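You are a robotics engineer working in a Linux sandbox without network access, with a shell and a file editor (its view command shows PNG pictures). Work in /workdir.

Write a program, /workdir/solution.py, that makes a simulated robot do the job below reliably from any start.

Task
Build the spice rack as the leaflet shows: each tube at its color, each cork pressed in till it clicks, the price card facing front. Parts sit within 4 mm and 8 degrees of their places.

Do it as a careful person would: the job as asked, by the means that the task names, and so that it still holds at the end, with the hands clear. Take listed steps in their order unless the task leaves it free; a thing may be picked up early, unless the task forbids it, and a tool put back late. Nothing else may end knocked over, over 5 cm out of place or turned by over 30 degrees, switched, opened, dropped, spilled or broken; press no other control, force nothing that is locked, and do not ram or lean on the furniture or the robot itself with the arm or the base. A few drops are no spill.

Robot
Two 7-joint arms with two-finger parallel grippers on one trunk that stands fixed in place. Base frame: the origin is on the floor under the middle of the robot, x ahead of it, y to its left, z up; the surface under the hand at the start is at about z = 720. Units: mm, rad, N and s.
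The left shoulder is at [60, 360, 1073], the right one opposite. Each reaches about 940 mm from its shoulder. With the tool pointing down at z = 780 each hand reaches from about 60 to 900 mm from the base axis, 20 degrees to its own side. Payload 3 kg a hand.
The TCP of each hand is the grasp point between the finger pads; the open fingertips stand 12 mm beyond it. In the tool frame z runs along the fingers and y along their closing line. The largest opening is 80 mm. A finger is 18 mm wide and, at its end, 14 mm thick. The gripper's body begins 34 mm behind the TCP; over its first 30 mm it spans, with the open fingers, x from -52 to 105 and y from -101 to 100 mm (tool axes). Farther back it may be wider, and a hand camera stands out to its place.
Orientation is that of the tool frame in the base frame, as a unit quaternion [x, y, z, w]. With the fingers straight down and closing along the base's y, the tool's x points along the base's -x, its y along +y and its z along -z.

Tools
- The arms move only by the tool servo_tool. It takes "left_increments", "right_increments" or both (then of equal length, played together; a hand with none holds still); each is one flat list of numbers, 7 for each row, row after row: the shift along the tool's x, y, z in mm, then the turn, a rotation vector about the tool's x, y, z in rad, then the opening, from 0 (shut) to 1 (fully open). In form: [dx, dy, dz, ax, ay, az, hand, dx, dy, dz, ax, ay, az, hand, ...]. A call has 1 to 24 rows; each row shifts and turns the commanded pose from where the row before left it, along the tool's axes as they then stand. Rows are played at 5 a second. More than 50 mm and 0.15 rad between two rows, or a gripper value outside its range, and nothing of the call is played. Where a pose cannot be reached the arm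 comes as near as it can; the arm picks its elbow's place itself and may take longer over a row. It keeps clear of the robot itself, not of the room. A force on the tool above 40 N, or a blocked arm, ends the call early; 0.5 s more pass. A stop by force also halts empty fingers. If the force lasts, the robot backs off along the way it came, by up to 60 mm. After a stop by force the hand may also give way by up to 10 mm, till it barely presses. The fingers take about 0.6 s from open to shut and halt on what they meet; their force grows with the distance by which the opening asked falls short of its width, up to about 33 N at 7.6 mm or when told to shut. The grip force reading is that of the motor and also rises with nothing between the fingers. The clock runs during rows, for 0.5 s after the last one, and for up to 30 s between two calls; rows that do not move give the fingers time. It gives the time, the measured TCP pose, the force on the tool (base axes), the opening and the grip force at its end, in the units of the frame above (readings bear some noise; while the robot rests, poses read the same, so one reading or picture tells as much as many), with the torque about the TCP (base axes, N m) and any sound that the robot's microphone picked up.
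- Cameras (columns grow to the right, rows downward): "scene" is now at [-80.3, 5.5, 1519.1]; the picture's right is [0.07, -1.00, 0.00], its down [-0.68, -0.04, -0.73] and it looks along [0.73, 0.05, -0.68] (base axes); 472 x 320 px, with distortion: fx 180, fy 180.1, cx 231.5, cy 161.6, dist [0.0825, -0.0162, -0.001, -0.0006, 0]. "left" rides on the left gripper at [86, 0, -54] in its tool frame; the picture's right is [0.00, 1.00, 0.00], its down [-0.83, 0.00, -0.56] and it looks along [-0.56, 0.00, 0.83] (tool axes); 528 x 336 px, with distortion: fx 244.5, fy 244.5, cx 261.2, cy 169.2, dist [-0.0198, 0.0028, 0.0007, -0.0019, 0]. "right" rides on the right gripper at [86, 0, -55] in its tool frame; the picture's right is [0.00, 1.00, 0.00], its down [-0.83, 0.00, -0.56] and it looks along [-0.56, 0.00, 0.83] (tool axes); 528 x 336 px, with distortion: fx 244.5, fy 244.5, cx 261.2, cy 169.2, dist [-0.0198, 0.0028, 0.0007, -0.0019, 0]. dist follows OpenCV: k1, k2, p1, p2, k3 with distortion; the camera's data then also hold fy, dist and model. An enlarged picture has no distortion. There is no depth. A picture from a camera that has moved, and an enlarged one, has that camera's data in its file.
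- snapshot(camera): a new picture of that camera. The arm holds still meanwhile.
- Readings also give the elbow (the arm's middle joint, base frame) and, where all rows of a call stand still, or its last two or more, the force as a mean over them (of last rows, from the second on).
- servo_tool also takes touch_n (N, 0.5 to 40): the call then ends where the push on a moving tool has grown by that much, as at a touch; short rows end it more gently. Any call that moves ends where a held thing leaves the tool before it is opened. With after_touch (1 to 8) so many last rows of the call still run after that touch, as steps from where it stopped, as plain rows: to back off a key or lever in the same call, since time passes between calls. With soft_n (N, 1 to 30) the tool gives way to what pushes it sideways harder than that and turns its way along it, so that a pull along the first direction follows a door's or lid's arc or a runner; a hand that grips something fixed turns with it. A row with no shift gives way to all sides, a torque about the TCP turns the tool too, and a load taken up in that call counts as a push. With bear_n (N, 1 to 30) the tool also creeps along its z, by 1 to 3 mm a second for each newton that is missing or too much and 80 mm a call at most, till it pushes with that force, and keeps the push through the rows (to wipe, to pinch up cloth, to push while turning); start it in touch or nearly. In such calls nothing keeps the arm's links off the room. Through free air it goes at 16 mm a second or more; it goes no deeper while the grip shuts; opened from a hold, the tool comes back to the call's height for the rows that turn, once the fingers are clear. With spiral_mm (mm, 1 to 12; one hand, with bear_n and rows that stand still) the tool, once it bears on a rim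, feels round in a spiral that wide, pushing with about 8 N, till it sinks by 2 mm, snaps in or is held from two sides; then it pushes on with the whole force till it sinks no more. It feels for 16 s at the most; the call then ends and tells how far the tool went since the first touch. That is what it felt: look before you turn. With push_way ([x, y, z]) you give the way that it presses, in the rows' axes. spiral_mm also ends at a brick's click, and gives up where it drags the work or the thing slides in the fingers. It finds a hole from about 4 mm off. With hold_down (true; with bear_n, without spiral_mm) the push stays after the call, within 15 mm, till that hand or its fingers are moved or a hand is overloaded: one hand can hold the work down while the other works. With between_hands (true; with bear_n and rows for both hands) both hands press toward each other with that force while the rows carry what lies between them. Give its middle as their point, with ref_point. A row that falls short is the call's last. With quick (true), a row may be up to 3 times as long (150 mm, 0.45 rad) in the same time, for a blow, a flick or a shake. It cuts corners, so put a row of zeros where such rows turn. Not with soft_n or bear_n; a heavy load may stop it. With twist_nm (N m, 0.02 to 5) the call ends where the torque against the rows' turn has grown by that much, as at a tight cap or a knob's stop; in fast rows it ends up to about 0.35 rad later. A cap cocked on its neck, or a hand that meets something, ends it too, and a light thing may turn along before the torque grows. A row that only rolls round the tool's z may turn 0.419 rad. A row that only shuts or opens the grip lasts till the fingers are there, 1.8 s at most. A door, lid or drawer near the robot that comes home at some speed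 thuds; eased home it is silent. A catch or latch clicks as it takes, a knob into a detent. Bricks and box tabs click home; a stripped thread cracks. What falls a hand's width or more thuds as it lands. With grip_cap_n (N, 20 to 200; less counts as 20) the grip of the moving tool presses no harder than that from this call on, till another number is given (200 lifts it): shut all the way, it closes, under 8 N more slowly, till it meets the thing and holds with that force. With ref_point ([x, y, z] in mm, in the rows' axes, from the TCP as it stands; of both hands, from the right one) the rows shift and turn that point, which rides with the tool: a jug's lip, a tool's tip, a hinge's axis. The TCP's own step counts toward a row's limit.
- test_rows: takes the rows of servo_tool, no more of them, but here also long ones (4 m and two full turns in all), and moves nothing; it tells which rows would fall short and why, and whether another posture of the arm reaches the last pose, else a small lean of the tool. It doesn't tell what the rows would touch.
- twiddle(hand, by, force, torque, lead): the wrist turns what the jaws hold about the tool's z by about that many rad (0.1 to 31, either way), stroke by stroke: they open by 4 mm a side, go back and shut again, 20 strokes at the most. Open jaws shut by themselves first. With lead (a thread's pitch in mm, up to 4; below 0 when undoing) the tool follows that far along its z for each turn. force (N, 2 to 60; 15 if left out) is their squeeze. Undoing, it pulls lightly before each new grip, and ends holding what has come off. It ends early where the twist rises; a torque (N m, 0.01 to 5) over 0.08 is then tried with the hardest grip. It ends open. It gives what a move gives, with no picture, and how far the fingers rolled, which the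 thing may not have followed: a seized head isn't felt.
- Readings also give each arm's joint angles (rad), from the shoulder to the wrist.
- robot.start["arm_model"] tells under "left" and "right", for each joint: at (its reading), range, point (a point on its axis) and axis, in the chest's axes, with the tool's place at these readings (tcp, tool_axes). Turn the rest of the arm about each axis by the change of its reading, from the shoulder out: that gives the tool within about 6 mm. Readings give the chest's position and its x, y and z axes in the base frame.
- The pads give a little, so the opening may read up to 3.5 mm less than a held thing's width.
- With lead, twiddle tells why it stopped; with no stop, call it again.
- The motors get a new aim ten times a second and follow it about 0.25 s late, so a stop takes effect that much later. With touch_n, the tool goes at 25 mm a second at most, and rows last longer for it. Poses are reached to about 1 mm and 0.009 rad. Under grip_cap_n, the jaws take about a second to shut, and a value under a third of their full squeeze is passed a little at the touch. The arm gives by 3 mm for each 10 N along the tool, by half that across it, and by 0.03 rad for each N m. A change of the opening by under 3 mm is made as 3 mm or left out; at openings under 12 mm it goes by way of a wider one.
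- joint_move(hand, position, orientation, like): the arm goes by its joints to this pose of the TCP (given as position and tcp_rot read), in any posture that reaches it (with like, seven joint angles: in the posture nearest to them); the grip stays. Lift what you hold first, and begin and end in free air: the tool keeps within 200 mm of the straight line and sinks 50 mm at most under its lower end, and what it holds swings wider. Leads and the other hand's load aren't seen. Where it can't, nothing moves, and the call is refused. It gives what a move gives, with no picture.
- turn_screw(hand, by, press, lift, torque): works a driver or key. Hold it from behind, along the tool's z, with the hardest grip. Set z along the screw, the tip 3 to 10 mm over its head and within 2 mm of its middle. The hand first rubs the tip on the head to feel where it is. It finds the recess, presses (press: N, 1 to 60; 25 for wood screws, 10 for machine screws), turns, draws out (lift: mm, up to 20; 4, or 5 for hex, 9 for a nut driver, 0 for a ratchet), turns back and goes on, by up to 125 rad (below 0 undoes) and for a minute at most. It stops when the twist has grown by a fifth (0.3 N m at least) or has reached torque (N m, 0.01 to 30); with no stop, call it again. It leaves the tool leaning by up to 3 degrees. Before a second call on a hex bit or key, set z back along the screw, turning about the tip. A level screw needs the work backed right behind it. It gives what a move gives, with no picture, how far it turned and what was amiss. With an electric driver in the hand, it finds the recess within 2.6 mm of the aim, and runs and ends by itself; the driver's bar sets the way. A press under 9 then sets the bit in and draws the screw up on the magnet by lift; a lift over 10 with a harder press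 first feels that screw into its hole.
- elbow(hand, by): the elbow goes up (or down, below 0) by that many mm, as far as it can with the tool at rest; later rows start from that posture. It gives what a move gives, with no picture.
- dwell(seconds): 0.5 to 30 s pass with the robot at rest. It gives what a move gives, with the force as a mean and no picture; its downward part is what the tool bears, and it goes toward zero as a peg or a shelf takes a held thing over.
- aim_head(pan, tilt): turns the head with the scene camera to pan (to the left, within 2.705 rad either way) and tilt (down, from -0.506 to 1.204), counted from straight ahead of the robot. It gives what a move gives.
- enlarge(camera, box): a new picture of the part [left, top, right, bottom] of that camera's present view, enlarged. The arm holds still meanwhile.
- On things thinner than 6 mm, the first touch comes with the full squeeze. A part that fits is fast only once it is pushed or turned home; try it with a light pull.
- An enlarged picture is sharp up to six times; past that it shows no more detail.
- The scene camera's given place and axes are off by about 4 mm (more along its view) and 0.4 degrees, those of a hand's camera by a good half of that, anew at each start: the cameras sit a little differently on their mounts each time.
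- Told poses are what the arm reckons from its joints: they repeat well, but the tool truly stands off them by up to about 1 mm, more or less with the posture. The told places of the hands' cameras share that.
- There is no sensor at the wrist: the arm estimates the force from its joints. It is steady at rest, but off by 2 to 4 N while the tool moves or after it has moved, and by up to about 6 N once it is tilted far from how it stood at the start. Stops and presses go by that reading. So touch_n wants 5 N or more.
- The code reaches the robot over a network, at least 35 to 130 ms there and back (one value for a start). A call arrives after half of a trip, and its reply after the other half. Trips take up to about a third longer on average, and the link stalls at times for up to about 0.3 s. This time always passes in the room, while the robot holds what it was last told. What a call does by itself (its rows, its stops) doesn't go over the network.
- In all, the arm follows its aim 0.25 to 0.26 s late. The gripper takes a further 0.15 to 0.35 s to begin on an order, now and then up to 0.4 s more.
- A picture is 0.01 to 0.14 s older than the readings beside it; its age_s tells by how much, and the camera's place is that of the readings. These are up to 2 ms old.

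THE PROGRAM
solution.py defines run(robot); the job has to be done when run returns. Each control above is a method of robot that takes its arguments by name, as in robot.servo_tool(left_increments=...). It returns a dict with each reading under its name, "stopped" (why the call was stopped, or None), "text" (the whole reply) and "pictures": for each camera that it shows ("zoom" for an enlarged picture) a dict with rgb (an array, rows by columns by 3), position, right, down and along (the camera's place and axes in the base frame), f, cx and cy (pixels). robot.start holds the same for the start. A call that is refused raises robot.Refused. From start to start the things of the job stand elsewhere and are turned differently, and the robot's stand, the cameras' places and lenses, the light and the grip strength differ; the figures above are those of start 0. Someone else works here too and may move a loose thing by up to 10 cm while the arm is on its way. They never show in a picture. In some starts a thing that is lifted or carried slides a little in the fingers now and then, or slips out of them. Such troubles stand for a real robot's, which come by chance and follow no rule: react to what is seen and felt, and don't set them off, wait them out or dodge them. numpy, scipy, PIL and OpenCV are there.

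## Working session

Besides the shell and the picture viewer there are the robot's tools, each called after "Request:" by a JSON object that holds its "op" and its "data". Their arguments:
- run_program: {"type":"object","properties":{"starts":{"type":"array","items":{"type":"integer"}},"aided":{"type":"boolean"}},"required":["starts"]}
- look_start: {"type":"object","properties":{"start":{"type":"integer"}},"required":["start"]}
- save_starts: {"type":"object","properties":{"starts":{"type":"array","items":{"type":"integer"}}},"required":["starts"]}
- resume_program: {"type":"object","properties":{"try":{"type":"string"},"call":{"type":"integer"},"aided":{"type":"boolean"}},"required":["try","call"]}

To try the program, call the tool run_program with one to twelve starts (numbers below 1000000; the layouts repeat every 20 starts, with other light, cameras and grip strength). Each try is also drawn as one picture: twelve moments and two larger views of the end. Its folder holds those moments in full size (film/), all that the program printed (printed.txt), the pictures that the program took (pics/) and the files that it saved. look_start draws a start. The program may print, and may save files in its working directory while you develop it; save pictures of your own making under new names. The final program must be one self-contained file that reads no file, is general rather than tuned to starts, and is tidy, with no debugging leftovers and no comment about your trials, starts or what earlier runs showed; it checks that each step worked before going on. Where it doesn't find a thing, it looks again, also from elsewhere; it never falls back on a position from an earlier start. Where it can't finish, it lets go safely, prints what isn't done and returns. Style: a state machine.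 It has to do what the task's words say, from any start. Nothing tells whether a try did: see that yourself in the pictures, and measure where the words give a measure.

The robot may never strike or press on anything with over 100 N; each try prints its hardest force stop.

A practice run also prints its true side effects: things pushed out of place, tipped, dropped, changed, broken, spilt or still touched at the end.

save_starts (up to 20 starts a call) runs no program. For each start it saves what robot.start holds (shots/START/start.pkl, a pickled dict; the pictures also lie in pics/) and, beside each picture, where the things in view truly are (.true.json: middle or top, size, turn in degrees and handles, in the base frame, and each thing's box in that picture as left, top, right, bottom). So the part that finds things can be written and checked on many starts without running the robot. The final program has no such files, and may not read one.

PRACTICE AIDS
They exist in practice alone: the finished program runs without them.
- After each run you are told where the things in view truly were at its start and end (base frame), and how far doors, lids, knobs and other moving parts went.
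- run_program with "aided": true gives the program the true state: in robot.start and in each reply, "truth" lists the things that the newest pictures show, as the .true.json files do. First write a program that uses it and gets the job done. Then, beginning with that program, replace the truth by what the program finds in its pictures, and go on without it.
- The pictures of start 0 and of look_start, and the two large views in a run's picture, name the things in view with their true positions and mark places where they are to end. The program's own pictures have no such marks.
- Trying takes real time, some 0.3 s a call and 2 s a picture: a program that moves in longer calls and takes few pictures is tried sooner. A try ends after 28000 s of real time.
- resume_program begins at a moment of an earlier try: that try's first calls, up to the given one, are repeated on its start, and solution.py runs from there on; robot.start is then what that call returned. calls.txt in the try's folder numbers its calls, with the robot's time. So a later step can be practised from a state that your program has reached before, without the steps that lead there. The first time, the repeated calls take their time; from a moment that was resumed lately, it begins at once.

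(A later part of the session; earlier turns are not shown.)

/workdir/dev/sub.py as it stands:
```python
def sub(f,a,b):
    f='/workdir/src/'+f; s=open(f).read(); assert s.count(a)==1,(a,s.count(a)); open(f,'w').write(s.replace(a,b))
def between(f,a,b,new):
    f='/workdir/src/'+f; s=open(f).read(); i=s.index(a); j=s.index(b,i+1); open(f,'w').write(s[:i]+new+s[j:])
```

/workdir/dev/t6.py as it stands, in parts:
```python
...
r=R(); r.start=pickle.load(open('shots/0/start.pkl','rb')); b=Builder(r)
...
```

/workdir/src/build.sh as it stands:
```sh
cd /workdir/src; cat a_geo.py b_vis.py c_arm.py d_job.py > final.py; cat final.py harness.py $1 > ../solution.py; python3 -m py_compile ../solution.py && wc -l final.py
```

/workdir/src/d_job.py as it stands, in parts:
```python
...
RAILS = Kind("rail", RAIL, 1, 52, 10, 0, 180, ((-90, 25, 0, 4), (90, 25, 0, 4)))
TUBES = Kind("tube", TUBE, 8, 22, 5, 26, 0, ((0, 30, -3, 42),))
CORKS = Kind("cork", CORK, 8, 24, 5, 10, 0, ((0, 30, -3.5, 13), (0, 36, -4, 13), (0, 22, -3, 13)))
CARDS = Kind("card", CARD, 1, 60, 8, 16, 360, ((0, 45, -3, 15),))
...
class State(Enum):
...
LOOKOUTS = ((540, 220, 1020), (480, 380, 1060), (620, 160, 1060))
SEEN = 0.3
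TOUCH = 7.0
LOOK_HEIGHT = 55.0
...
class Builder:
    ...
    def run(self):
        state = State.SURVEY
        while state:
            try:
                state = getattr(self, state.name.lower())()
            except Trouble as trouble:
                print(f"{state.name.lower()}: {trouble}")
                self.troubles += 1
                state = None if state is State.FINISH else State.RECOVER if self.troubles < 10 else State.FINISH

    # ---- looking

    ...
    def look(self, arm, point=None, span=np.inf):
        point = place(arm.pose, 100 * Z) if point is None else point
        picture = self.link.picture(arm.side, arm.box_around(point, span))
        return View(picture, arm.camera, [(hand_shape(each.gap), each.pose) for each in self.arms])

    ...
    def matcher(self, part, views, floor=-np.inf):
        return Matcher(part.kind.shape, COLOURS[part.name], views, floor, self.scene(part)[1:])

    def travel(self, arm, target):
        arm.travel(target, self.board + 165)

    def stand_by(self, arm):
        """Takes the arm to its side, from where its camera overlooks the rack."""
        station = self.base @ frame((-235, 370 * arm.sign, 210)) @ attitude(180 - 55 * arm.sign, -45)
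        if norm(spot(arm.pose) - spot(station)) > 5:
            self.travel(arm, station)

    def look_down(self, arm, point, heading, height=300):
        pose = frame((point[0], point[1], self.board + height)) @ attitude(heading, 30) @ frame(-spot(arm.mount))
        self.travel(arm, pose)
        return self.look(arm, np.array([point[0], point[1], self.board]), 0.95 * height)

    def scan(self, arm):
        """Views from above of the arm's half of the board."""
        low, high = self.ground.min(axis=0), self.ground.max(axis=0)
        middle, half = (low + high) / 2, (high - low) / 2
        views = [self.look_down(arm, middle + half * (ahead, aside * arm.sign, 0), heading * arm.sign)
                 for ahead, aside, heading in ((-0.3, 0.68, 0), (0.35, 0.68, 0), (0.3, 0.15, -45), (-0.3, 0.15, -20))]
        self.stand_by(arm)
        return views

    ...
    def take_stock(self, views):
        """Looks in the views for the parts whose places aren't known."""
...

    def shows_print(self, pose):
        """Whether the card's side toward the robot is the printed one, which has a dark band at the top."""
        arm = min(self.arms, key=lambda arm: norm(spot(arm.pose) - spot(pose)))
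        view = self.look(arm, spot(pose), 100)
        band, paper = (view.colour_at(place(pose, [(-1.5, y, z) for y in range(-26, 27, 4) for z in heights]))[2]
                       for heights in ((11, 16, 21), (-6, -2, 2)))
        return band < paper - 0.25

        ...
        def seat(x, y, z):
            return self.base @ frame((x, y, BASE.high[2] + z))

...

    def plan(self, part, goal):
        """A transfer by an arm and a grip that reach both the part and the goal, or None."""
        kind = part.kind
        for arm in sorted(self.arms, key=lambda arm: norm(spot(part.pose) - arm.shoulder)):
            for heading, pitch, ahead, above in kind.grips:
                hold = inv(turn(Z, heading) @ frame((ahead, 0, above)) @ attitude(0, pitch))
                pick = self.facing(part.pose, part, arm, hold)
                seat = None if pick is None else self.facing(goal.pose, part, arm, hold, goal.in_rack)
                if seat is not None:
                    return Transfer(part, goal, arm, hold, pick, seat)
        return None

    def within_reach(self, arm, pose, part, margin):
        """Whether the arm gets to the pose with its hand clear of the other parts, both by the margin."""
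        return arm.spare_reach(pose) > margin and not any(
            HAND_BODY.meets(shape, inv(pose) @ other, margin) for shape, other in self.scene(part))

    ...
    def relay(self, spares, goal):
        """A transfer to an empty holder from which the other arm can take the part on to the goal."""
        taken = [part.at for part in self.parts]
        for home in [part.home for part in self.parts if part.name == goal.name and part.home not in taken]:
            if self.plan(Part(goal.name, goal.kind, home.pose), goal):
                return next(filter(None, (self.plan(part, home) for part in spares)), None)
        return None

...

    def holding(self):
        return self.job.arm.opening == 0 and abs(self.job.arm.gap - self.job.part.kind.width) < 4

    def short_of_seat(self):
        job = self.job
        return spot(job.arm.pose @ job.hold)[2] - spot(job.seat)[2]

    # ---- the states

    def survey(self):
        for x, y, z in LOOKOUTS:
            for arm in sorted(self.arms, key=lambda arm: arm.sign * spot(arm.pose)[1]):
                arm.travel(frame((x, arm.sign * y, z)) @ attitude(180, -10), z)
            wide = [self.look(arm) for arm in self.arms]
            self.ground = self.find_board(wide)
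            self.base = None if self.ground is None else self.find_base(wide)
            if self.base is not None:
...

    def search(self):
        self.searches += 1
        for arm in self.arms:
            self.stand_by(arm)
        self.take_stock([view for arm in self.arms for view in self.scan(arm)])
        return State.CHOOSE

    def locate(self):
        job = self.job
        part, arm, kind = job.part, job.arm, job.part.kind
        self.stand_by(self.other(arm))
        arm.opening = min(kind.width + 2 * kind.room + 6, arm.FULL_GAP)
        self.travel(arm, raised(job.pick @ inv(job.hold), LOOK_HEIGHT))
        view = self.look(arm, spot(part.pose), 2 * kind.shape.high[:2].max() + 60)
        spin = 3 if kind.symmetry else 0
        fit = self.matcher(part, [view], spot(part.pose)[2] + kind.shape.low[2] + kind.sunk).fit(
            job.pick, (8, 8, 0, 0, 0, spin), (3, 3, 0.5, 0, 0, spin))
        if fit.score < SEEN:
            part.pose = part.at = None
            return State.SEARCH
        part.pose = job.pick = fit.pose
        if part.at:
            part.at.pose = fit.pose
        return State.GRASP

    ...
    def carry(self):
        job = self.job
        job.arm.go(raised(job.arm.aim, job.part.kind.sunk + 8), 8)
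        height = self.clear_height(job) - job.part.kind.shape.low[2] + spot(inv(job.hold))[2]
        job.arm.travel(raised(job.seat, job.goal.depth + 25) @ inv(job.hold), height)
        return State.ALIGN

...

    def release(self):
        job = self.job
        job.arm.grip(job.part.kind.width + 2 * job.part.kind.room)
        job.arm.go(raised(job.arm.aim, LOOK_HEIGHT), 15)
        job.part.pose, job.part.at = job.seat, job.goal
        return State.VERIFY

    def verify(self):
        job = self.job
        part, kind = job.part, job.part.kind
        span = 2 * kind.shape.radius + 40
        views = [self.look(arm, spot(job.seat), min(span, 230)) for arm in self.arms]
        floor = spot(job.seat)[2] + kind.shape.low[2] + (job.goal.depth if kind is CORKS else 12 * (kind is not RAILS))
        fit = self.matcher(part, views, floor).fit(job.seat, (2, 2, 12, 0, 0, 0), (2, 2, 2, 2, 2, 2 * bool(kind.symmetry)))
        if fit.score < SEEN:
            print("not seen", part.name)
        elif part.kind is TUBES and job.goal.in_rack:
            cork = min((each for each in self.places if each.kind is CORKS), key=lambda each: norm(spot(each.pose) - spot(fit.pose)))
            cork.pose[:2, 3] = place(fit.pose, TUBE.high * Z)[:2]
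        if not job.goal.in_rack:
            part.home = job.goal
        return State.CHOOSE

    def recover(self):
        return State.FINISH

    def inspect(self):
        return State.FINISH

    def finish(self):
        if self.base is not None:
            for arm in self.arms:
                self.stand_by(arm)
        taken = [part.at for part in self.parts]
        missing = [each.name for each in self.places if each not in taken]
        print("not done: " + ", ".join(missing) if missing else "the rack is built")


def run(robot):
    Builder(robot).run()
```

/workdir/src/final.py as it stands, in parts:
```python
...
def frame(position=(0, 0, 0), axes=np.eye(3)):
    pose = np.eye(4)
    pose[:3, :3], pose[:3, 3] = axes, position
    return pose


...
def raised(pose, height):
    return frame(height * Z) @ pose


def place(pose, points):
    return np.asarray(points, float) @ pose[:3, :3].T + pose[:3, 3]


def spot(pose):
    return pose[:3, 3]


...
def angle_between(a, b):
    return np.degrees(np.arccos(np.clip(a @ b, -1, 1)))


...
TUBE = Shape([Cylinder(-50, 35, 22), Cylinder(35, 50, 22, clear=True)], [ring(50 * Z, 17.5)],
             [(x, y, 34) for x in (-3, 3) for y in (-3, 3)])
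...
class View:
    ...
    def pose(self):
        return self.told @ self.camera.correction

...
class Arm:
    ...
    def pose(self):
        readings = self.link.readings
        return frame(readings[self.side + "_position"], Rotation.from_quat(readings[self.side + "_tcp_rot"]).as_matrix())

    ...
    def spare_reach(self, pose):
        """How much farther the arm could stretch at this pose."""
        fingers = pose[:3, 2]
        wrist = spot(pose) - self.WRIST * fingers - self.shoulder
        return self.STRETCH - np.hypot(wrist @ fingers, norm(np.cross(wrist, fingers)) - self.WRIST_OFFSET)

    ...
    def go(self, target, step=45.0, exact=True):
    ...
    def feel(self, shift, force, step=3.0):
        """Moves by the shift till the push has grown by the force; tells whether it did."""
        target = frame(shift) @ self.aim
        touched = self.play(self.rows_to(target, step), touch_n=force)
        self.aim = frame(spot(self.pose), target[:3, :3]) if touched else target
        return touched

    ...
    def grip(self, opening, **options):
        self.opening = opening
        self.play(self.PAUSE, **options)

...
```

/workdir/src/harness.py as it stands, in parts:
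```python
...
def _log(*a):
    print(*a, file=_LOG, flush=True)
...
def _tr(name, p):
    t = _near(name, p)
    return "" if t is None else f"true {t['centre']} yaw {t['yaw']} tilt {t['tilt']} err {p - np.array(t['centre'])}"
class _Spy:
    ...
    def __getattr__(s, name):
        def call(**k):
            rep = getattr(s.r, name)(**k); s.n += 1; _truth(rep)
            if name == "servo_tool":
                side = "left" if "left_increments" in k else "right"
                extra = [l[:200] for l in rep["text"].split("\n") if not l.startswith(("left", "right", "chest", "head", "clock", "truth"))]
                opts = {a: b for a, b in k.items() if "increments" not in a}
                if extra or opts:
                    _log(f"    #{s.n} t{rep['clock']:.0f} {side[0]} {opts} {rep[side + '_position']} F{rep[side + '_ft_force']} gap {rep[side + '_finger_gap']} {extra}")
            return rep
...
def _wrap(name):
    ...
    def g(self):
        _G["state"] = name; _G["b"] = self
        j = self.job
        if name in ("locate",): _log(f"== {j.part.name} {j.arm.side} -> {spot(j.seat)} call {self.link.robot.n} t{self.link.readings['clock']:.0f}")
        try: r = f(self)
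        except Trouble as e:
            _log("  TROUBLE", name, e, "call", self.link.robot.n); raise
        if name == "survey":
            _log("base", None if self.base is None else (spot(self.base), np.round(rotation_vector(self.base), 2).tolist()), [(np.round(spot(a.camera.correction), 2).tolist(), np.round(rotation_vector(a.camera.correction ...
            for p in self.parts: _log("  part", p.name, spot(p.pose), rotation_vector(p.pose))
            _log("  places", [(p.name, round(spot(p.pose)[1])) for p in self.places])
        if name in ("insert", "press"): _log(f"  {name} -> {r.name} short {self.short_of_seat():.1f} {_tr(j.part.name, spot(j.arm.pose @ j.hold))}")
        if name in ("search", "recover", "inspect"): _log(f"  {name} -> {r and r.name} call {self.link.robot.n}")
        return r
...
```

```bash
cd /workdir; cat > /tmp/ed.py <<'E'
exec(open('/workdir/dev/sub.py').read())
sub('d_job.py','arm.spare_reach(pose) > margin','arm.spare_reach(pose) > 2 * margin')
between('d_job.py','    def release(self)','def run(robot)','''    def release(self):
        job = self.job
        self.let_go()
        job.part.pose, job.part.at = job.seat, job.goal
        if not job.goal.in_rack:
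            job.part.home = job.goal
        return State.VERIFY

    def verify(self):
        job, self.job = self.job, None
        span = min(2 * job.part.kind.shape.radius + 40, 230)
        self.check(job.part, job.goal, [self.look(arm, spot(job.seat), span) for arm in self.arms])
        return State.CHOOSE

    def recover(self):
        """Goes on with a part that is still held; else backs off and looks for it again."""
        for arm in self.arms:
            arm.aim = arm.pose
        if self.job and self.holding():
            self.job.misses += 1
            return State.CARRY
        if self.job:
            self.job.part.pose = self.job.part.at = None
            self.let_go()
            self.job = None
        return State.SEARCH if self.parts else State.SURVEY

    def inspect(self):
        """A last look at the parts that show on the finished rack."""
        for arm in self.arms:
            self.stand_by(arm)
        views = [self.look(arm, place(self.base, (0, 70 * arm.sign, 60)), 200) for arm in self.arms]
        for part in self.parts:
            if part.kind in (CORKS, CARDS):
                self.check(part, part.at, views)
        return State.CHOOSE if self.open_places() else State.FINISH

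    def finish(self):
        job = self.job
        if job and self.holding():
            self.travel(job.arm, raised(frame(spot(job.part.home.pose), job.seat[:3, :3]), 60) @ inv(job.hold))
            job.arm.feel(-80 * Z, TOUCH)
            self.let_go()
        if self.base is not None:
            for arm in self.arms:
                self.stand_by(arm)
        return None

    def report(self):
        missing = [each.name for each in self.open_places()] if self.places else ["everything"]
        print("not done: " + ", ".join(missing) if missing else "the rack is built")


''')
sub('d_job.py','''State.RECOVER if self.troubles < 10 else State.FINISH
''','''State.RECOVER if self.troubles < 10 else State.FINISH
        self.report()
''')
sub('d_job.py','''    # ---- the states
''','''    def let_go(self):
        arm, kind = self.job.arm, self.job.part.kind
        arm.grip(kind.width + 2 * kind.room)
        arm.go(raised(arm.aim, LOOK_HEIGHT), 15)

    # ---- the states
''')
sub('d_job.py','''        taken = [part.at for part in self.parts]
        goal = next((each for each in self.places if each not in taken), None)
        if goal is None:
            return State.INSPECT
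        goal.attempts''','''        if not self.open_places():
            return State.INSPECT
        goal = self.open_places()[0]
        goal.attempts''')
sub('d_job.py','''    def plan(self, part, goal):''','''    def open_places(self):
        return [each for each in self.places if all(part.at is not each for part in self.parts)]

    def plan(self, part, goal):''')
sub('d_job.py','''    def shows_print(self''','''    def check(self, part, goal, views):
        """Notes whether the part sits in the place, stands awry there or isn't there at all."""
        kind = part.kind
        lean, spin = 2 * (kind is not CORKS), 2 * bool(kind.symmetry)
        floor = spot(goal.pose)[2] + kind.shape.low[2] + min(goal.depth, 12) * (kind is not RAILS)
        fit = self.matcher(part, views, floor).fit(goal.pose, (2, 2, 12, 0, 0, 0), (2, 2, 2, lean, lean, spin))
        part.pose, part.at = fit.pose if fit.score > SEEN else None, None
        if part.pose is None:
            return
        if norm(spot(fit.pose) - spot(goal.pose)) < 4 and angle_between(fit.pose[:3, 2], Z) < 6:
            part.at = goal
        if part.at and kind is TUBES and goal.in_rack:
            above = min((each for each in self.places if each.kind is CORKS),
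                        key=lambda each: norm(spot(each.pose) - spot(fit.pose)))
            above.pose[:2, 3] = place(fit.pose, TUBE.high * Z)[:2]

    def shows_print(self''')
between('d_job.py','    def search(self)','    def locate','''    def search(self):
        self.searches += 1
        for arm in self.arms:
            self.stand_by(arm)
        views = [view for arm in self.arms for view in self.scan(arm)]
        for goal in self.open_places()[:1]:
            for part in [part for part in self.parts if part.name == goal.name and part.pose is None][:1]:
                self.check(part, goal, views)
        self.take_stock(views)
        return State.CHOOSE

''')
sub('d_job.py','''        views = [self.look_down(arm, middle + half * (ahead, aside * arm.sign, 0), heading * arm.sign)
''','''        swing, height = VANTAGES[self.searches % len(VANTAGES)]
        views = [self.look_down(arm, middle + half * (ahead, aside * arm.sign, 0), (heading + swing) * arm.sign, height)
''')
sub('d_job.py','heading, height=300):','heading, height):')
sub('d_job.py','SEEN = 0.3\n','VANTAGES = ((0, 300), (0, 320), (-25, 300), (15, 360))\nSEEN = 0.3\n')
sub('d_job.py','''            part.pose = part.at = None
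            return State.SEARCH''','''            part.pose = part.at = self.job = None
            return State.SEARCH''')
sub('d_job.py','''        job.arm.go(raised(job.arm.aim, job.part.kind.sunk + 8), 8)
''','''        job.arm.go(raised(job.arm.aim, job.part.kind.sunk + 8), 8)
''')
sub('harness.py','''        if name in ("insert", "press"): _log(f"  {name} -> {r.name} short {self.short_of_seat():.1f} {_tr(j.part.name, spot(j.arm.pose @ j.hold))}")''',
'''        if name in ("insert", "press"): _log(f"  {name} -> {r.name} short {self.short_of_seat():.1f} clicked {j.arm.clicked} {_tr(j.part.name, spot(j.arm.pose @ j.hold))}")
        if name == "align": _log(f"  hold {spot(j.hold)} pitch {angle_between(-Z, j.hold[:3, 2]):.1f} -> {r.name}")
        if name == "verify": _log(f"  verify {'OK' if j.part.at else 'BAD'}")''')
sub('harness.py','''opts = {a: b for a, b in k.items() if "increments" not in a}''','''opts = {a: b for a, b in k.items() if "increments" not in a and a != "push_way"}''')
sub('harness.py','''("left", "right", "chest",''','''("left", "right", "chest",''')
E
python3 /tmp/ed.py; sh src/build.sh; python3 dev/t6.py | tail -8
```

```text
1148 final.py
cork   left  [ 747. -155.  744.] -> [824. 121. 837.] pitch 30 reach 19 78 body 6 15 fingers 14 2 0.0s
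cork   right [ 812. -207.  744.] -> [824.  87. 837.] pitch 36 reach 114 15 body 6 15 fingers 2 4 0.0s
cork   right [ 747. -259.  744.] -> [824.  53. 837.] pitch 30 reach 177 19 body 10 15 fingers 3 4 0.0s
cork   right [ 812. -259.  744.] -> [824.  19. 837.] pitch 30 reach 116 34 body 11 15 fingers 4 4 0.0s
cork   right [ 747. -311.  744.] -> [824. -15. 837.] pitch 30 reach 182 46 body 15 15 fingers 15 4 0.0s
cork   right [ 812. -311.  744.] -> [824. -49. 837.] pitch 30 reach 121 65 body 15 15 fingers 15 0 0.0s
card   right [ 667. -175.  754.] -> [782.  70. 760.] pitch 45 reach 243 47 body 15 7 fingers 15 12 0.0s
State.INSPECT
```

Request:
{"op": "run_program", "data": {"starts": [7,8], "aided": true}}

```text
start 7: the program ran to its end; ended at 823 s after 488 calls; force stops 1, the hardest at 40 N; side effects: none; picture: runs/017_start7/film.png
truly, at the start (base frame, mm): dark rack end middle [672.0, 305.0, 767.0], turned -90.0 degrees; dark rack end middle [672.0, 375.0, 767.0], turned -90.0 degrees; holed rack rail middle [677.0, 70.0, 745.0], turned -90.0 degrees; yellow turmeric tube middle [857.0, 393.0, 779.0], turned -90.0 degrees; red paprika tube middle [767.0, 341.0, 779.0], turned -90.0 degrees; green matcha tube middle [857.0, 289.0, 779.0], turned -90.0 degrees; cream garlic tube middle [767.0, 445.0, 779.0], turned -90.0 degrees; brown cacao tube middle [767.0, 289.0, 779.0], turned -90.0 degrees; pink rock salt tube middle [857.0, 341.0, 779.0], turned -90.0 degrees; black nigella tube middle [767.0, 393.0, 779.0], turned -90.0 degrees; purple beet tube middle [857.0, 445.0, 779.0], turned -90.0 degrees; spice price card middle [667.0, -175.0, 754.0], turned -90.0 degrees; cork stopper middle [747.0, -155.0, 744.0], turned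 90.0 degrees; cork stopper middle [747.0, -207.0, 744.0], turned 90.0 degrees; cork stopper middle [747.0, -259.0, 744.0], turned 90.0 degrees; cork stopper middle [747.0, -311.0, 744.0], turned 90.0 degrees
truly, at the end (base frame, mm): dark rack end middle [825.0, -82.0, 772.0], turned -90.0 degrees; dark rack end middle [824.0, 222.0, 772.0], turned -90.0 degrees; holed rack rail middle [825.0, 71.0, 801.0], turned -90.0 degrees; yellow turmeric tube middle [825.0, 190.0, 785.0], turned -140.0 degrees; red paprika tube middle [825.0, 156.0, 785.0], turned -140.0 degrees; green matcha tube middle [825.0, 122.0, 785.0], turned -139.0 degrees; cream garlic tube middle [825.0, 88.0, 785.0], turned -152.0 degrees; brown cacao tube middle [825.0, 54.0, 785.0], turned -136.0 degrees; pink rock salt tube middle [825.0, 20.0, 785.0], turned -144.0 degrees; black nigella tube middle [824.0, -14.0, 785.0], turned -148.0 degrees; purple beet tube middle [824.0, -48.0, 785.0], turned -151.0 degrees; spice price card middle [667.0, -175.0, 754.0], turned -90.0 degrees; cork stopper middle [825.0, 190.0, 837.0], turned 74.0 degrees; cork stopper middle [747.0, -207.0, 744.0], turned 90.0 degrees; cork stopper middle [747.0, -259.0, 744.0], turned 90.0 degrees; cork stopper middle [747.0, -311.0, 744.0], turned 90.0 degrees
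grasp: the fingers met something at the cork
grasp: the fingers met something at the cork
grasp: the fingers met something at the cork
grasp: the fingers met something at the cork
not done: cork, cork, cork, cork, cork, cork, card

start 8: the program ran to its end; ended at 845 s after 497 calls; force stops 2, the hardest at 40 N; side effects: none; picture: runs/017_start8/film.png
truly, at the start (base frame, mm): dark rack end middle [672.0, 305.0, 767.0], turned -90.0 degrees; dark rack end middle [672.0, 375.0, 767.0], turned -90.0 degrees; holed rack rail middle [677.0, 70.0, 745.0], turned -90.0 degrees; yellow turmeric tube middle [857.0, 393.0, 779.0], turned -90.0 degrees; red paprika tube middle [767.0, 341.0, 779.0], turned -90.0 degrees; green matcha tube middle [857.0, 289.0, 779.0], turned -90.0 degrees; cream garlic tube middle [767.0, 445.0, 779.0], turned -90.0 degrees; brown cacao tube middle [767.0, 289.0, 779.0], turned -90.0 degrees; pink rock salt tube middle [857.0, 341.0, 779.0], turned -90.0 degrees; black nigella tube middle [767.0, 393.0, 779.0], turned -90.0 degrees; purple beet tube middle [857.0, 445.0, 779.0], turned -90.0 degrees; spice price card middle [667.0, -175.0, 754.0], turned -90.0 degrees; cork stopper middle [747.0, -155.0, 744.0], turned 90.0 degrees; cork stopper middle [747.0, -207.0, 744.0], turned 90.0 degrees; cork stopper middle [747.0, -259.0, 744.0], turned 90.0 degrees; cork stopper middle [747.0, -311.0, 744.0], turned 90.0 degrees
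truly, at the end (base frame, mm): dark rack end middle [824.0, -82.0, 772.0], turned -90.0 degrees; dark rack end middle [824.0, 222.0, 772.0], turned -90.0 degrees; holed rack rail middle [824.0, 70.0, 801.0], turned -90.0 degrees; yellow turmeric tube middle [823.0, 190.0, 785.0], turned -138.0 degrees; red paprika tube middle [823.0, 156.0, 785.0], turned -145.0 degrees; green matcha tube middle [825.0, 121.0, 785.0], turned -140.0 degrees; cream garlic tube middle [825.0, 87.0, 785.0], turned -152.0 degrees; brown cacao tube middle [824.0, 54.0, 785.0], turned -139.0 degrees; pink rock salt tube middle [825.0, 18.0, 785.0], turned -144.0 degrees; black nigella tube middle [825.0, -14.0, 785.0], turned -148.0 degrees; purple beet tube middle [825.0, -50.0, 785.0], turned -151.0 degrees; spice price card middle [667.0, -175.0, 754.0], turned -90.0 degrees; cork stopper middle [823.0, 190.0, 837.0], turned 75.0 degrees; cork stopper middle [747.0, -207.0, 744.0], turned 90.0 degrees; cork stopper middle [747.0, -259.0, 744.0], turned 90.0 degrees; cork stopper middle [747.0, -311.0, 744.0], turned 90.0 degrees
grasp: the fingers met something at the cork
grasp: the fingers met something at the cork
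grasp: the fingers met something at the cork
grasp: the fingers met something at the cork
grasp: the fingers met something at the cork
not done: cork, cork, cork, cork, cork, cork, card
```

```bash
cd /workdir; cat > dev/lg.sh <<'E'
# usage: lg.sh run  -> compact log
sed -e 's/true //; s/yaw //; s/  */ /g; s/\[ /[/g; s/the force on the tool changed by as much[^"]*/TOUCH/; s/stopped in row//; s/(left hand)//; s/(right hand)//; s/touch_n/tn/; s/; the commanded pose is now the measured one//; s/ tool went since the first touch//' $(ls -d /workdir/runs/$1* | head -1)/log.txt | grep -v -e '^ part' -e '^ places' -e 'BASE' | grep -v "^ #.*\[\]$"
E
sh dev/lg.sh 017_start7 | grep -A42 "== cork" | head -60 | cut -c1-230; sh dev/lg.sh 017_start7 | grep -e spiral -e BAD -e TROUB| cut -c1-250;  sh dev/lg.sh 017_start8 | grep -e spiral -e BAD -e TROUB -e "40 N"| cut -c1-250
```

```text
== cork left -> [824.8 189.1 836.5] call 266 t413
 fit61 CORK v[70] s=0.72 at [748. -155.6 743.3] d [-0.3 -0.2 0.1] [0. 0. 0.] [747.0, -155.0, 744.0] 90.0 tilt 0 err [1. -0.6 -0.7] 0.2s
 fit62 CORK v[71, 72] s=0.60 at [825.6 188.7 873.7] d [0.7 0.4 -0.9] [0. 0. 0.] [825.0, 190.0, 873.0] 74.0 tilt 0 err [0.6 -1.3 0.7] 0.4s
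 fit63 CORK v[71, 72] s=0.64 at [825.6 188.6 873.6] d [0.3 0.5 -0.8] [0. 1.8 0. ] [825.0, 190.0, 873.0] 74.0 tilt 0 err [0.6 -1.4 0.6] 0.2s
 hold [-2.9 0.4 12.9] pitch 30.0 -> INSERT
 #283 t435 l {'tn': 7.0} [822.5, 191.5, 851.3] F[1.7, 0.6, 0.6] gap 23.2 [" 7 : TOUCH"]
 insert -> PRESS short 2.2 clicked False [824.0, 190.0, 838.0] 74.0 tilt 0 err [1. -1.5 0.6]
 #284 t437 l {'tn': 22} [823.8, 192.4, 850.2] F[0.9, -1.4, 1.9] gap 23.2 ['heard: snap', " 10 : TOUCH"]
 press -> RELEASE short 1.1 clicked True [826.0, 190.0, 837.0] 74.0 tilt 1 err [0.3 -0.7 0.6]
 fit64 CORK v[73, 74] s=0.56 at [825.6 189.2 837.7] d [0.9 0.1 1.2] [0. 0. 0.] 0.4s
 verify OK
== cork right -> [748. -155.6 743.3] call 288 t440
 fit65 CORK v[75] s=0.69 at [813.3 -155.9 743.3] d [-0.1 -0.3 0.1] [0. 0. -0.] [747.0, -207.0, 744.0] 90.0 tilt 0 err [66.3 51.1 -0.7] 0.2s
 fit66 CORK v[76, 77] s=0.65 at [748.6 -157. 777.9] d [-0.2 0.9 0.1] [-0. -0. -0.] [747.0, -207.0, 744.0] 90.0 tilt 0 err [1.6 50. 33.9] 0.4s
 fit67 CORK v[76, 77] s=0.66 at [748.7 -156.9 777.8] d [-0.4 0.9 0.2] [-0. 1.1 -0. ] [747.0, -207.0, 744.0] 90.0 tilt 0 err [1.7 50.1 33.8] 0.2s
 hold [-4.1 0.9 13. ] pitch 30.0 -> INSERT
 #304 t468 r {'tn': 7.0} [745.5, -157.7, 756.7] F[0.3, 1.2, 1.6] gap 23.2 [" 7 : TOUCH"]
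 insert -> RELEASE short 0.1 clicked False [747.0, -207.0, 744.0] 90.0 tilt 0 err [1.2 50.8 -0.6]
 fit68 CORK v[78, 79] s=0.65 at [748.6 -156.2 742.7] d [0.8 -0.2 -0.6] [0. 0. 0.] 0.4s
 verify OK
== cork left -> [825.4 155.5 836.4] call 308 t471
 fit69 CORK v[80] s=0.71 at [748.1 -156.6 742.9] d [-0.2 -0.6 0.1] [0. 0. 0.] [747.0, -207.0, 744.0] 90.0 tilt 0 err [1.1 50.4 -1.1] 0.3s
 fit70 CORK v[81, 82] s=0.62 at [824. 157. 873.3] d [-0.8 0.2 -2.7] [0. -0. 0.] [825.0, 190.0, 837.0] 74.0 tilt 0 err [-1. -33. 36.3] 0.4s
 fit71 CORK v[81, 82] s=0.64 at [824. 156.8 873.1] d [-1.2 0.3 -2.6] [0. 1.7 0. ] [825.0, 190.0, 837.0] 74.0 tilt 0 err [-1. -33.2 36.1] 0.2s
 hold [-4.7 0.2 11.5] pitch 30.0 -> INSERT
 #329 t506 l {'tn': 7.0} [824.7, 155.5, 851.6] F[0.6, -0.1, 1.2] gap 23.2 [" 7 : TOUCH"]
 insert -> PRESS short 2.9 clicked False [825.0, 190.0, 837.0] 74.0 tilt 0 err [0.5 -35.9 2.3]
 #330 t508 l {'tn': 22} [825.1, 156.4, 850.1] F[1.1, 0.2, 2.0] gap 23.0 ['heard: snap', " 10 : TOUCH"]
 press -> RELEASE short 1.4 clicked True [825.0, 190.0, 837.0] 74.0 tilt 0 err [0.9 -35.1 0.8]
 fit72 CORK v[83, 84] s=0.50 at [825.5 155.3 837.8] d [0.1 -0.1 1.4] [0. 0. 0.] 0.4s
 verify OK
== cork right -> [748.1 -156.6 742.9] call 334 t511
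 fit73 CORK v[85] s=0.70 at [813.2 -207.8 743.3] d [-0.4 0. 0.1] [0. 0. -0.] [747.0, -207.0, 744.0] 90.0 tilt 0 err [66.2 -0.8 -0.7] 0.2s
 fit74 CORK v[86, 87] s=0.63 at [747.4 -157.8 777.1] d [-1.2 0.9 0.4] [-0. -0. -0.] [747.0, -207.0, 744.0] 90.0 tilt 0 err [0.4 49.2 33.1] 0.3s
 fit75 CORK v[86, 87] s=0.63 at [747.5 -157.7 776.8] d [-2.8 0.8 0.3] [-0. 7. -0.] [747.0, -207.0, 744.0] 90.0 tilt 0 err [0.5 49.3 32.8] 0.2s
 hold [-4.5 0.9 13.8] pitch 30.0 -> INSERT
 #352 t540 r {'tn': 7.0} [745.0, -157.4, 756.9] F[1.6, -1.6, 2.0] gap 23.0 [" 7 : TOUCH"]
 insert -> RELEASE short -0.1 clicked False [747.0, -207.0, 744.0] 90.0 tilt 0 err [1. 50.5 -1.2]
 fit76 CORK v[88, 89] s=0.67 at [748.4 -156.2 742.4] d [0.1 0.5 -0.4] [0. 0. 0.] 0.3s
 verify OK
== cork left -> [825.1 121.1 836.4] call 356 t543
 fit77 CORK v[90] s=0.71 at [748. -156.2 742.6] d [-0.4 -0.2 0.2] [0. 0. 0.] [747.0, -207.0, 744.0] 90.0 tilt 0 err [1. 50.8 -1.4] 0.2s
 #365 t562 l {'tn': 12} [744.2, -154.6, 757.0] F[-0.1, -0.5, -1.0] gap 40.0 ['stops so far: 1, the hardest at 40 N', ' 6 : the force on the tool passed its limit at 40 N (the readings are from after the stop)']
 TROUBLE grasp the fingers met something at the cork call 365
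 #366 t564 l {} [744.7, -154.8, 757.0] F[-0.6, -1.3, -1.4] gap 34.0 ['stops so far: 1, the hardest at 40 N']
 #367 t565 l {} [744.6, -154.9, 812.4] F[0.3, 0.0, -1.9] gap 34.0 ['stops so far: 1, the hardest at 40 N']
 recover -> SEARCH call 367
 #368 t567 l {} [745.0, -155.0, 893.6] F[-1.0, 0.2, -1.3] gap 34.0 ['stops so far: 1, the hardest at 40 N']
 #369 t572 l {} [579.8, 440.5, 947.2] F[0.8, 0.1, -1.4] gap 34.0 ['stops so far: 1, the hardest at 40 N']
 #370 t573 l {} [579.9, 440.3, 947.3] F[0.8, 0.2, -1.5] gap 34.0 ['stops so far: 1, the hardest at 40 N']
 #371 t578 l {} [661.4, 349.1, 959.1] F[-0.9, 0.0, -1.1] gap 34.0 ['stops so far: 1, the hardest at 40 N']
 #373 t580 l {} [766.4, 349.1, 958.6] F[-1.7, 0.4, -1.7] gap 34.0 ['stops so far: 1, the hardest at 40 N']
 #375 t582 l {} [772.2, 160.4, 959.3] F[0.9, 1.3, -1.1] gap 34.0 ['stops so far: 1, the hardest at 40 N']
 #377 t584 l {} [662.8, 144.4, 959.1] F[-0.3, 0.4, -1.0] gap 34.0 ['stops so far: 1, the hardest at 40 N']
 #379 t590 l {} [579.6, 440.0, 948.1] F[0.3, -1.4, -1.9] gap 34.0 ['stops so far: 1, the hardest at 40 N']
 #380 t595 r {} [658.2, -216.5, 959.7] F[-0.8, -1.8, -0.7] gap 34.0 ['stops so far: 1, the hardest at 40 N']
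 #382 t597 r {} [764.9, -216.8, 958.5] F[-0.3, -1.6, 0.3] gap 34.0 ['stops so far: 1, the hardest at 40 N']
 #384 t599 r {} [771.2, -28.7, 958.9] F[1.7, -1.2, -0.3] gap 34.0 ['stops so far: 1, the hardest at 40 N']
 #386 t601 r {} [661.8, -12.3, 959.4] F[1.3, -0.8, -0.8] gap 34.0 ['stops so far: 1, the hardest at 40 N']
 #388 t607 r {} [577.9, -299.9, 947.5] F[2.4, 0.6, 0.0] gap 34.0 ['stops so far: 1, the hardest at 40 N']
 #68 t117 l {'spiral_mm': 4, 'bear_n': 8} [826.2, 221.8, 794.4] F[0.2, -0.7, 1.3] gap 11.6 ['the left: [-0.8, 0.2, -9.7]', ' 2 : it sank and bears again, or is held from two sides']
 TROUBLE grasp the fingers met something at the cork call 365
 TROUBLE grasp the fingers met something at the cork call 392
 TROUBLE grasp the fingers met something at the cork call 421
 TROUBLE grasp the fingers met something at the cork call 467
 #47 t91 l {'spiral_mm': 4, 'bear_n': 8} [811.7, -83.1, 786.8] F[-0.2, 0.2, -2.8] gap 11.6 ['the left: [-3.0, 0.2, -10.0]', ' 2 : it sank and bears again, or is held from two sides']
 #308 t474 r {'spiral_mm': 4, 'bear_n': 8} [742.9, -158.9, 756.9] F[0.7, -1.9, 2.6] gap 23.2 ['the right: [0.3, 0.3, -7.7]', ' 2 : it sank and bears again, or is held from two sides']
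 #342 t531 r {'tn': 12} [808.1, -210.3, 756.8] F[-1.6, -0.3, 1.3] gap 40.1 ['stops so far: 1, the hardest at 40 N', ' 7 : the force on the tool passed its limit at 40 N (the readings are from after the stop)']
 TROUBLE grasp the fingers met something at the cork call 342
 #343 t533 r {} [808.1, -210.3, 756.9] F[-1.7, -0.3, 1.2] gap 34.0 ['stops so far: 1, the hardest at 40 N']
 #344 t534 r {} [808.0, -210.4, 811.2] F[-0.2, -1.8, -0.1] gap 34.0 ['stops so far: 1, the hardest at 40 N']
 #345 t536 r {} [808.0, -210.2, 893.4] F[0.0, -1.5, -0.6] gap 34.0 ['stops so far: 1, the hardest at 40 N']
 #346 t541 r {} [576.9, -300.4, 947.7] F[-0.2, -1.9, -0.4] gap 34.0 ['stops so far: 1, the hardest at 40 N']
 #347 t546 l {} [652.9, 343.8, 957.0] F[0.3, 1.3, -2.7] gap 34.0 ['stops so far: 1, the hardest at 40 N']
 #349 t548 l {} [758.6, 343.7, 956.6] F[0.3, 1.2, -2.0] gap 34.0 ['stops so far: 1, the hardest at 40 N']
 #351 t551 l {} [764.0, 159.0, 957.7] F[0.2, 1.7, -1.4] gap 34.0 ['stops so far: 1, the hardest at 40 N']
 #353 t553 l {} [654.6, 141.4, 957.7] F[0.9, 1.7, -1.8] gap 34.0 ['stops so far: 1, the hardest at 40 N']
 #355 t558 l {} [578.1, 439.1, 947.9] F[-0.7, 0.0, -3.3] gap 34.0 ['stops so far: 1, the hardest at 40 N']
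 #356 t563 r {} [652.6, -215.7, 958.4] F[-0.6, -0.5, 1.0] gap 34.0 ['stops so far: 1, the hardest at 40 N']
 #358 t565 r {} [758.8, -215.8, 958.6] F[-0.4, -1.4, -0.1] gap 34.0 ['stops so far: 1, the hardest at 40 N']
 #360 t568 r {} [764.5, -31.1, 958.9] F[0.3, -2.3, 0.4] gap 34.0 ['stops so far: 1, the hardest at 40 N']
 #362 t570 r {} [655.4, -13.0, 959.0] F[0.6, -2.9, 1.1] gap 34.0 ['stops so far: 1, the hardest at 40 N']
 #364 t575 r {} [575.0, -299.6, 947.4] F[0.5, -0.7, 0.0] gap 34.0 ['stops so far: 1, the hardest at 40 N']
 #365 t581 l {} [820.5, 122.8, 893.2] F[1.4, -0.1, -3.3] gap 40.1 ['stops so far: 1, the hardest at 40 N']
 #367 t582 l {} [821.7, 121.4, 868.5] F[0.5, 1.1, -2.6] gap 40.1 ['stops so far: 1, the hardest at 40 N']
 #368 t584 l {'tn': 12} [823.0, 120.4, 863.9] F[0.6, 0.9, 0.4] gap 40.1 ['stops so far: 1, the hardest at 40 N', " 4 : TOUCH"]
 TROUBLE grasp the fingers met something at the cork call 368
 #369 t585 l {} [822.8, 121.8, 863.9] F[0.6, 1.0, 1.8] gap 34.0 ['stops so far: 1, the hardest at 40 N']
 #370 t587 l {} [822.6, 121.7, 918.0] F[1.0, 2.1, -2.2] gap 34.0 ['stops so far: 1, the hardest at 40 N']
 #371 t592 l {} [578.2, 440.9, 946.5] F[0.9, 1.9, -2.1] gap 34.0 ['stops so far: 1, the hardest at 40 N']
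 #372 t598 l {} [656.9, 364.2, 935.9] F[2.3, 0.9, -2.0] gap 34.0 ['stops so far: 1, the hardest at 40 N']
 #374 t599 l {} [762.7, 364.2, 936.0] F[1.2, 0.0, -3.2] gap 34.0 ['stops so far: 1, the hardest at 40 N']
 #376 t605 l {} [773.2, 256.3, 936.4] F[0.6, 1.5, -2.0] gap 34.0 ['stops so far: 1, the hardest at 40 N']
 #377 t609 l {} [780.9, 170.4, 937.9] F[-0.4, 0.3, -1.7] gap 34.0 ['stops so far: 1, the hardest at 40 N']
 #379 t615 l {} [718.0, 163.3, 937.5] F[-0.4, -0.4, -0.9] gap 34.0 ['stops so far: 1, the hardest at 40 N']
 #380 t620 l {} [665.6, 159.5, 936.7] F[1.7, -0.1, -2.6] gap 34.0 ['stops so far: 1, the hardest at 40 N']
 #382 t625 l {} [578.7, 440.6, 947.3] F[0.3, 1.1, -2.6] gap 34.0 ['stops so far: 1, the hardest at 40 N']
 #383 t626 l {} [578.8, 440.3, 947.3] F[0.2, 0.9, -2.5] gap 34.0 ['stops so far: 1, the hardest at 40 N']
 #384 t632 r {} [656.7, -235.6, 938.4] F[-0.7, -1.6, -0.5] gap 34.0 ['stops so far: 1, the hardest at 40 N']
 #386 t633 r {} [763.5, -235.6, 939.0] F[-0.7, -1.4, -0.5] gap 34.0 ['stops so far: 1, the hardest at 40 N']
 #388 t636 r {} [781.8, -41.0, 938.7] F[0.2, -2.4, -0.5] gap 34.0 ['stops so far: 1, the hardest at 40 N']
 #390 t638 r {} [666.4, -30.6, 938.5] F[0.6, -1.8, 0.1] gap 34.0 ['stops so far: 1, the hardest at 40 N']
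 #392 t643 r {} [576.2, -299.3, 947.4] F[-0.3, -1.5, -0.7] gap 34.0 ['stops so far: 1, the hardest at 40 N']
 #393 t644 r {} [576.4, -300.1, 947.3] F[0.0, -1.4, -0.8] gap 34.0 ['stops so far: 1, the hardest at 40 N']
 #394 t650 l {} [821.0, 120.8, 891.1] F[1.5, 0.6, -3.2] gap 40.1 ['stops so far: 1, the hardest at 40 N']
 #396 t652 l {} [823.2, 118.9, 865.7] F[-0.3, -0.2, -0.9] gap 40.1 ['stops so far: 1, the hardest at 40 N']
 #397 t653 l {'tn': 12} [823.8, 118.7, 863.6] F[-1.1, -0.6, 1.1] gap 40.1 ['stops so far: 1, the hardest at 40 N', " 4 : TOUCH"]
 TROUBLE grasp the fingers met something at the cork call 397
 #398 t654 l {} [823.0, 118.9, 863.8] F[-0.1, 0.1, 0.8] gap 34.0 ['stops so far: 1, the hardest at 40 N']
 #399 t656 l {} [822.9, 119.2, 918.3] F[1.0, 0.7, -2.8] gap 34.0 ['stops so far: 1, the hardest at 40 N']
 #400 t662 l {} [577.3, 439.7, 947.0] F[0.9, 0.0, -3.6] gap 34.0 ['stops so far: 1, the hardest at 40 N']
 #401 t666 l {} [654.7, 332.2, 996.9] F[1.6, -0.8, -1.9] gap 34.0 ['stops so far: 1, the hardest at 40 N']
 #403 t668 l {} [760.9, 331.5, 996.4] F[0.7, 0.9, -3.3] gap 34.0 ['stops so far: 1, the hardest at 40 N']
 #405 t671 l {} [756.2, 149.3, 996.9] F[0.4, 1.8, -1.9] gap 34.0 ['stops so far: 1, the hardest at 40 N']
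 #407 t673 l {} [652.8, 129.8, 996.9] F[0.4, 1.5, -1.8] gap 34.0 ['stops so far: 1, the hardest at 40 N']
 #409 t678 l {} [578.2, 439.3, 947.6] F[0.1, 0.5, -1.7] gap 34.0 ['stops so far: 1, the hardest at 40 N']
 #410 t683 r {} [654.3, -203.7, 998.5] F[-1.2, -0.6, 0.7] gap 34.0 ['stops so far: 1, the hardest at 40 N']
 #412 t685 r {} [760.6, -203.4, 997.8] F[-0.5, -0.2, 1.6] gap 34.0 ['stops so far: 1, the hardest at 40 N']
 #414 t688 r {} [757.3, -20.4, 998.9] F[-0.8, -2.4, 1.1] gap 34.0 ['stops so far: 1, the hardest at 40 N']
 #416 t690 r {} [652.6, -1.8, 998.9] F[-0.9, -0.9, 0.6] gap 34.0 ['stops so far: 1, the hardest at 40 N']
 #418 t695 r {} [575.7, -299.5, 947.4] F[1.5, -3.3, 1.5] gap 34.0 ['stops so far: 1, the hardest at 40 N']
 #419 t700 l {} [820.7, 120.5, 892.5] F[0.9, 0.3, -2.7] gap 40.1 ['stops so far: 1, the hardest at 40 N']
 #421 t702 l {} [822.6, 121.4, 868.2] F[0.7, -0.3, -2.6] gap 40.1 ['stops so far: 1, the hardest at 40 N']
 #422 t704 l {'tn': 12} [822.8, 120.7, 863.9] F[2.8, -0.5, -0.8] gap 40.1 ['stops so far: 1, the hardest at 40 N', " 4 : TOUCH"]
 TROUBLE grasp the fingers met something at the cork call 422
 #423 t705 l {} [823.0, 121.2, 863.8] F[2.9, 0.1, 0.0] gap 34.0 ['stops so far: 1, the hardest at 40 N']
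 #424 t706 l {} [822.5, 122.1, 918.1] F[1.6, 0.8, -1.3] gap 34.0 ['stops so far: 1, the hardest at 40 N']
 #425 t712 l {} [577.8, 440.0, 947.1] F[0.6, 0.7, -3.2] gap 34.0 ['stops so far: 1, the hardest at 40 N']
 #426 t717 l {} [652.7, 344.0, 935.9] F[1.8, -0.3, -2.9] gap 34.0 ['stops so far: 1, the hardest at 40 N']
 #428 t719 l {} [758.2, 343.7, 936.0] F[1.2, 1.4, -1.8] gap 34.0 ['stops so far: 1, the hardest at 40 N']
 #430 t721 l {} [764.1, 158.5, 936.7] F[1.2, 1.3, -1.8] gap 34.0 ['stops so far: 1, the hardest at 40 N']
 #432 t724 l {} [654.7, 141.9, 937.9] F[0.9, 1.6, -2.2] gap 34.0 ['stops so far: 1, the hardest at 40 N']
 #434 t729 l {} [578.0, 439.6, 948.5] F[0.8, 0.8, -3.0] gap 34.0 ['stops so far: 1, the hardest at 40 N']
 #435 t734 r {} [653.2, -215.8, 938.9] F[-1.2, -1.7, 1.0] gap 34.0 ['stops so far: 1, the hardest at 40 N']
 #437 t736 r {} [759.1, -215.5, 938.6] F[-0.8, -1.9, 1.0] gap 34.0 ['stops so far: 1, the hardest at 40 N']
 #439 t738 r {} [764.8, -31.3, 938.8] F[1.2, -2.5, 1.0] gap 34.0 ['stops so far: 1, the hardest at 40 N']
 #441 t740 r {} [655.9, -13.9, 939.2] F[0.9, -1.9, 0.4] gap 34.0 ['stops so far: 1, the hardest at 40 N']
 #443 t746 r {} [576.5, -299.4, 947.0] F[0.2, -2.4, 1.2] gap 34.0 ['stops so far: 1, the hardest at 40 N']
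 #444 t753 r {} [808.3, -208.7, 893.5] F[-0.9, -1.6, 1.2] gap 40.1 ['stops so far: 1, the hardest at 40 N']
 #445 t754 r {} [808.5, -208.8, 810.5] F[-0.6, -1.4, 0.1] gap 40.1 ['stops so far: 1, the hardest at 40 N']
 #447 t756 r {} [808.6, -209.8, 785.2] F[-0.4, -1.0, 3.0] gap 40.1 ['stops so far: 1, the hardest at 40 N']
 #448 t758 r {'tn': 12} [807.8, -209.5, 756.9] F[0.4, 0.0, 4.6] gap 40.3 ['stops so far: 1, the hardest at 40 N']
 #449 t759 r {'grip_cap_n': 200} [807.6, -209.0, 756.8] F[0.5, -0.8, 4.6] gap 23.2 ['stops so far: 1, the hardest at 40 N']
 #450 t760 r {} [808.3, -210.1, 773.4] F[-1.4, -1.6, -0.3] gap 23.2 ['stops so far: 1, the hardest at 40 N']
 #451 t762 r {} [807.6, -209.8, 804.0] F[0.3, -1.6, -0.5] gap 23.2 ['stops so far: 1, the hardest at 40 N']
 #452 t764 r {} [743.1, -160.0, 804.7] F[1.0, -2.1, -0.9] gap 23.0 ['stops so far: 1, the hardest at 40 N']
 #453 t765 r {} [743.1, -159.4, 793.2] F[1.0, -0.3, 0.4] gap 23.0 ['stops so far: 1, the hardest at 40 N']
 #456 t767 r {} [740.9, -162.7, 770.7] F[0.1, -2.4, 1.2] gap 23.0 ['stops so far: 1, the hardest at 40 N']
 #457 t768 r {} [740.6, -161.5, 771.8] F[0.4, -2.3, 0.6] gap 23.0 ['stops so far: 1, the hardest at 40 N']
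 #458 t769 r {} [740.7, -162.7, 770.9] F[0.8, -1.3, 0.8] gap 23.0 ['stops so far: 1, the hardest at 40 N']
 #459 t769 r {} [740.8, -161.4, 771.9] F[0.1, -2.3, -0.1] gap 23.0 ['stops so far: 1, the hardest at 40 N']
 #460 t771 r {'tn': 7.0} [740.9, -161.9, 766.9] F[-0.3, -1.6, 1.0] gap 23.0 ['stops so far: 1, the hardest at 40 N', " 4 : TOUCH"]
 #461 t777 r {'spiral_mm': 4, 'bear_n': 8} [743.2, -158.7, 757.1] F[-0.3, -2.1, 1.8] gap 23.0 ['the right: [1.9, 3.2, -9.7]', 'stops so far: 1, the hardest at 40 N', ' 2 : it sank and bears again, or is held from two sides']
 #462 t779 r {} [743.2, -158.7, 757.1] F[-0.4, -2.2, 1.4] gap 34.0 ['stops so far: 1, the hardest at 40 N']
 #463 t780 r {} [743.2, -159.0, 811.6] F[1.1, -1.6, 0.1] gap 34.0 ['stops so far: 1, the hardest at 40 N']
 #466 t782 r {} [742.5, -159.3, 893.1] F[-0.1, -0.5, 0.3] gap 34.0 ['stops so far: 1, the hardest at 40 N']
 #467 t788 r {} [575.9, -300.4, 947.1] F[0.3, -2.1, -1.5] gap 34.0 ['stops so far: 1, the hardest at 40 N']
 #468 t789 r {} [576.1, -300.5, 947.1] F[0.7, -2.8, -1.3] gap 34.0 ['stops so far: 1, the hardest at 40 N']
 #469 t794 l {} [744.5, -156.1, 893.0] F[0.2, -0.2, -3.1] gap 40.1 ['stops so far: 1, the hardest at 40 N']
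 #470 t795 l {} [744.7, -155.6, 892.7] F[0.0, -0.2, -3.2] gap 40.1 ['stops so far: 1, the hardest at 40 N']
 #471 t796 l {} [745.3, -154.4, 810.9] F[0.8, 0.6, -2.1] gap 40.1 ['stops so far: 1, the hardest at 40 N']
 #473 t798 l {} [742.4, -155.8, 786.3] F[1.1, 0.5, -3.4] gap 40.1 ['stops so far: 1, the hardest at 40 N']
 #474 t800 l {'tn': 12} [742.1, -155.2, 756.8] F[-0.8, 1.7, -3.2] gap 40.1 ['stops so far: 2, the hardest at 40 N', ' 6 : the force on the tool passed its limit at 40 N (the readings are from after the stop)']
 TROUBLE grasp the fingers met something at the cork call 474
 #475 t801 l {} [741.9, -155.2, 756.8] F[-0.7, 1.6, -3.1] gap 34.0 ['stops so far: 2, the hardest at 40 N']
 #476 t803 l {} [742.4, -155.5, 811.6] F[0.9, 2.2, -2.9] gap 34.0 ['stops so far: 2, the hardest at 40 N']
 #477 t804 l {} [742.0, -155.5, 893.3] F[1.2, 0.6, -2.6] gap 34.0 ['stops so far: 2, the hardest at 40 N']
 #478 t810 l {} [579.1, 440.4, 948.1] F[0.6, -0.4, -1.4] gap 34.0 ['stops so far: 2, the hardest at 40 N']
 #479 t810 l {} [579.2, 440.0, 948.2] F[0.5, -0.5, -1.4] gap 34.0 ['stops so far: 2, the hardest at 40 N']
 #480 t815 l {} [652.5, 344.2, 957.5] F[1.7, 1.0, -1.7] gap 34.0 ['stops so far: 2, the hardest at 40 N']
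 #482 t817 l {} [759.5, 343.2, 956.0] F[0.0, 0.2, -1.5] gap 34.0 ['stops so far: 2, the hardest at 40 N']
 #484 t820 l {} [764.8, 159.0, 957.6] F[2.1, 1.7, -2.6] gap 34.0 ['stops so far: 2, the hardest at 40 N']
 #486 t822 l {} [655.0, 141.8, 956.9] F[0.3, 0.2, -2.2] gap 34.0 ['stops so far: 2, the hardest at 40 N']
 #488 t827 l {} [577.8, 440.2, 948.4] F[0.8, 0.0, -3.1] gap 34.0 ['stops so far: 2, the hardest at 40 N']
 #489 t832 r {} [652.3, -215.0, 959.1] F[-0.6, -1.0, -0.2] gap 34.0 ['stops so far: 2, the hardest at 40 N']
 #491 t834 r {} [759.0, -215.7, 958.5] F[-0.6, -0.5, 0.5] gap 34.0 ['stops so far: 2, the hardest at 40 N']
 #493 t837 r {} [765.5, -30.8, 958.1] F[-0.6, -1.6, 0.9] gap 34.0 ['stops so far: 2, the hardest at 40 N']
 #495 t839 r {} [655.3, -13.7, 957.6] F[1.0, -1.1, 1.3] gap 34.0 ['stops so far: 2, the hardest at 40 N']
 #497 t844 r {} [576.4, -299.5, 946.6] F[0.8, -2.4, -0.9] gap 34.0 ['stops so far: 2, the hardest at 40 N']
```

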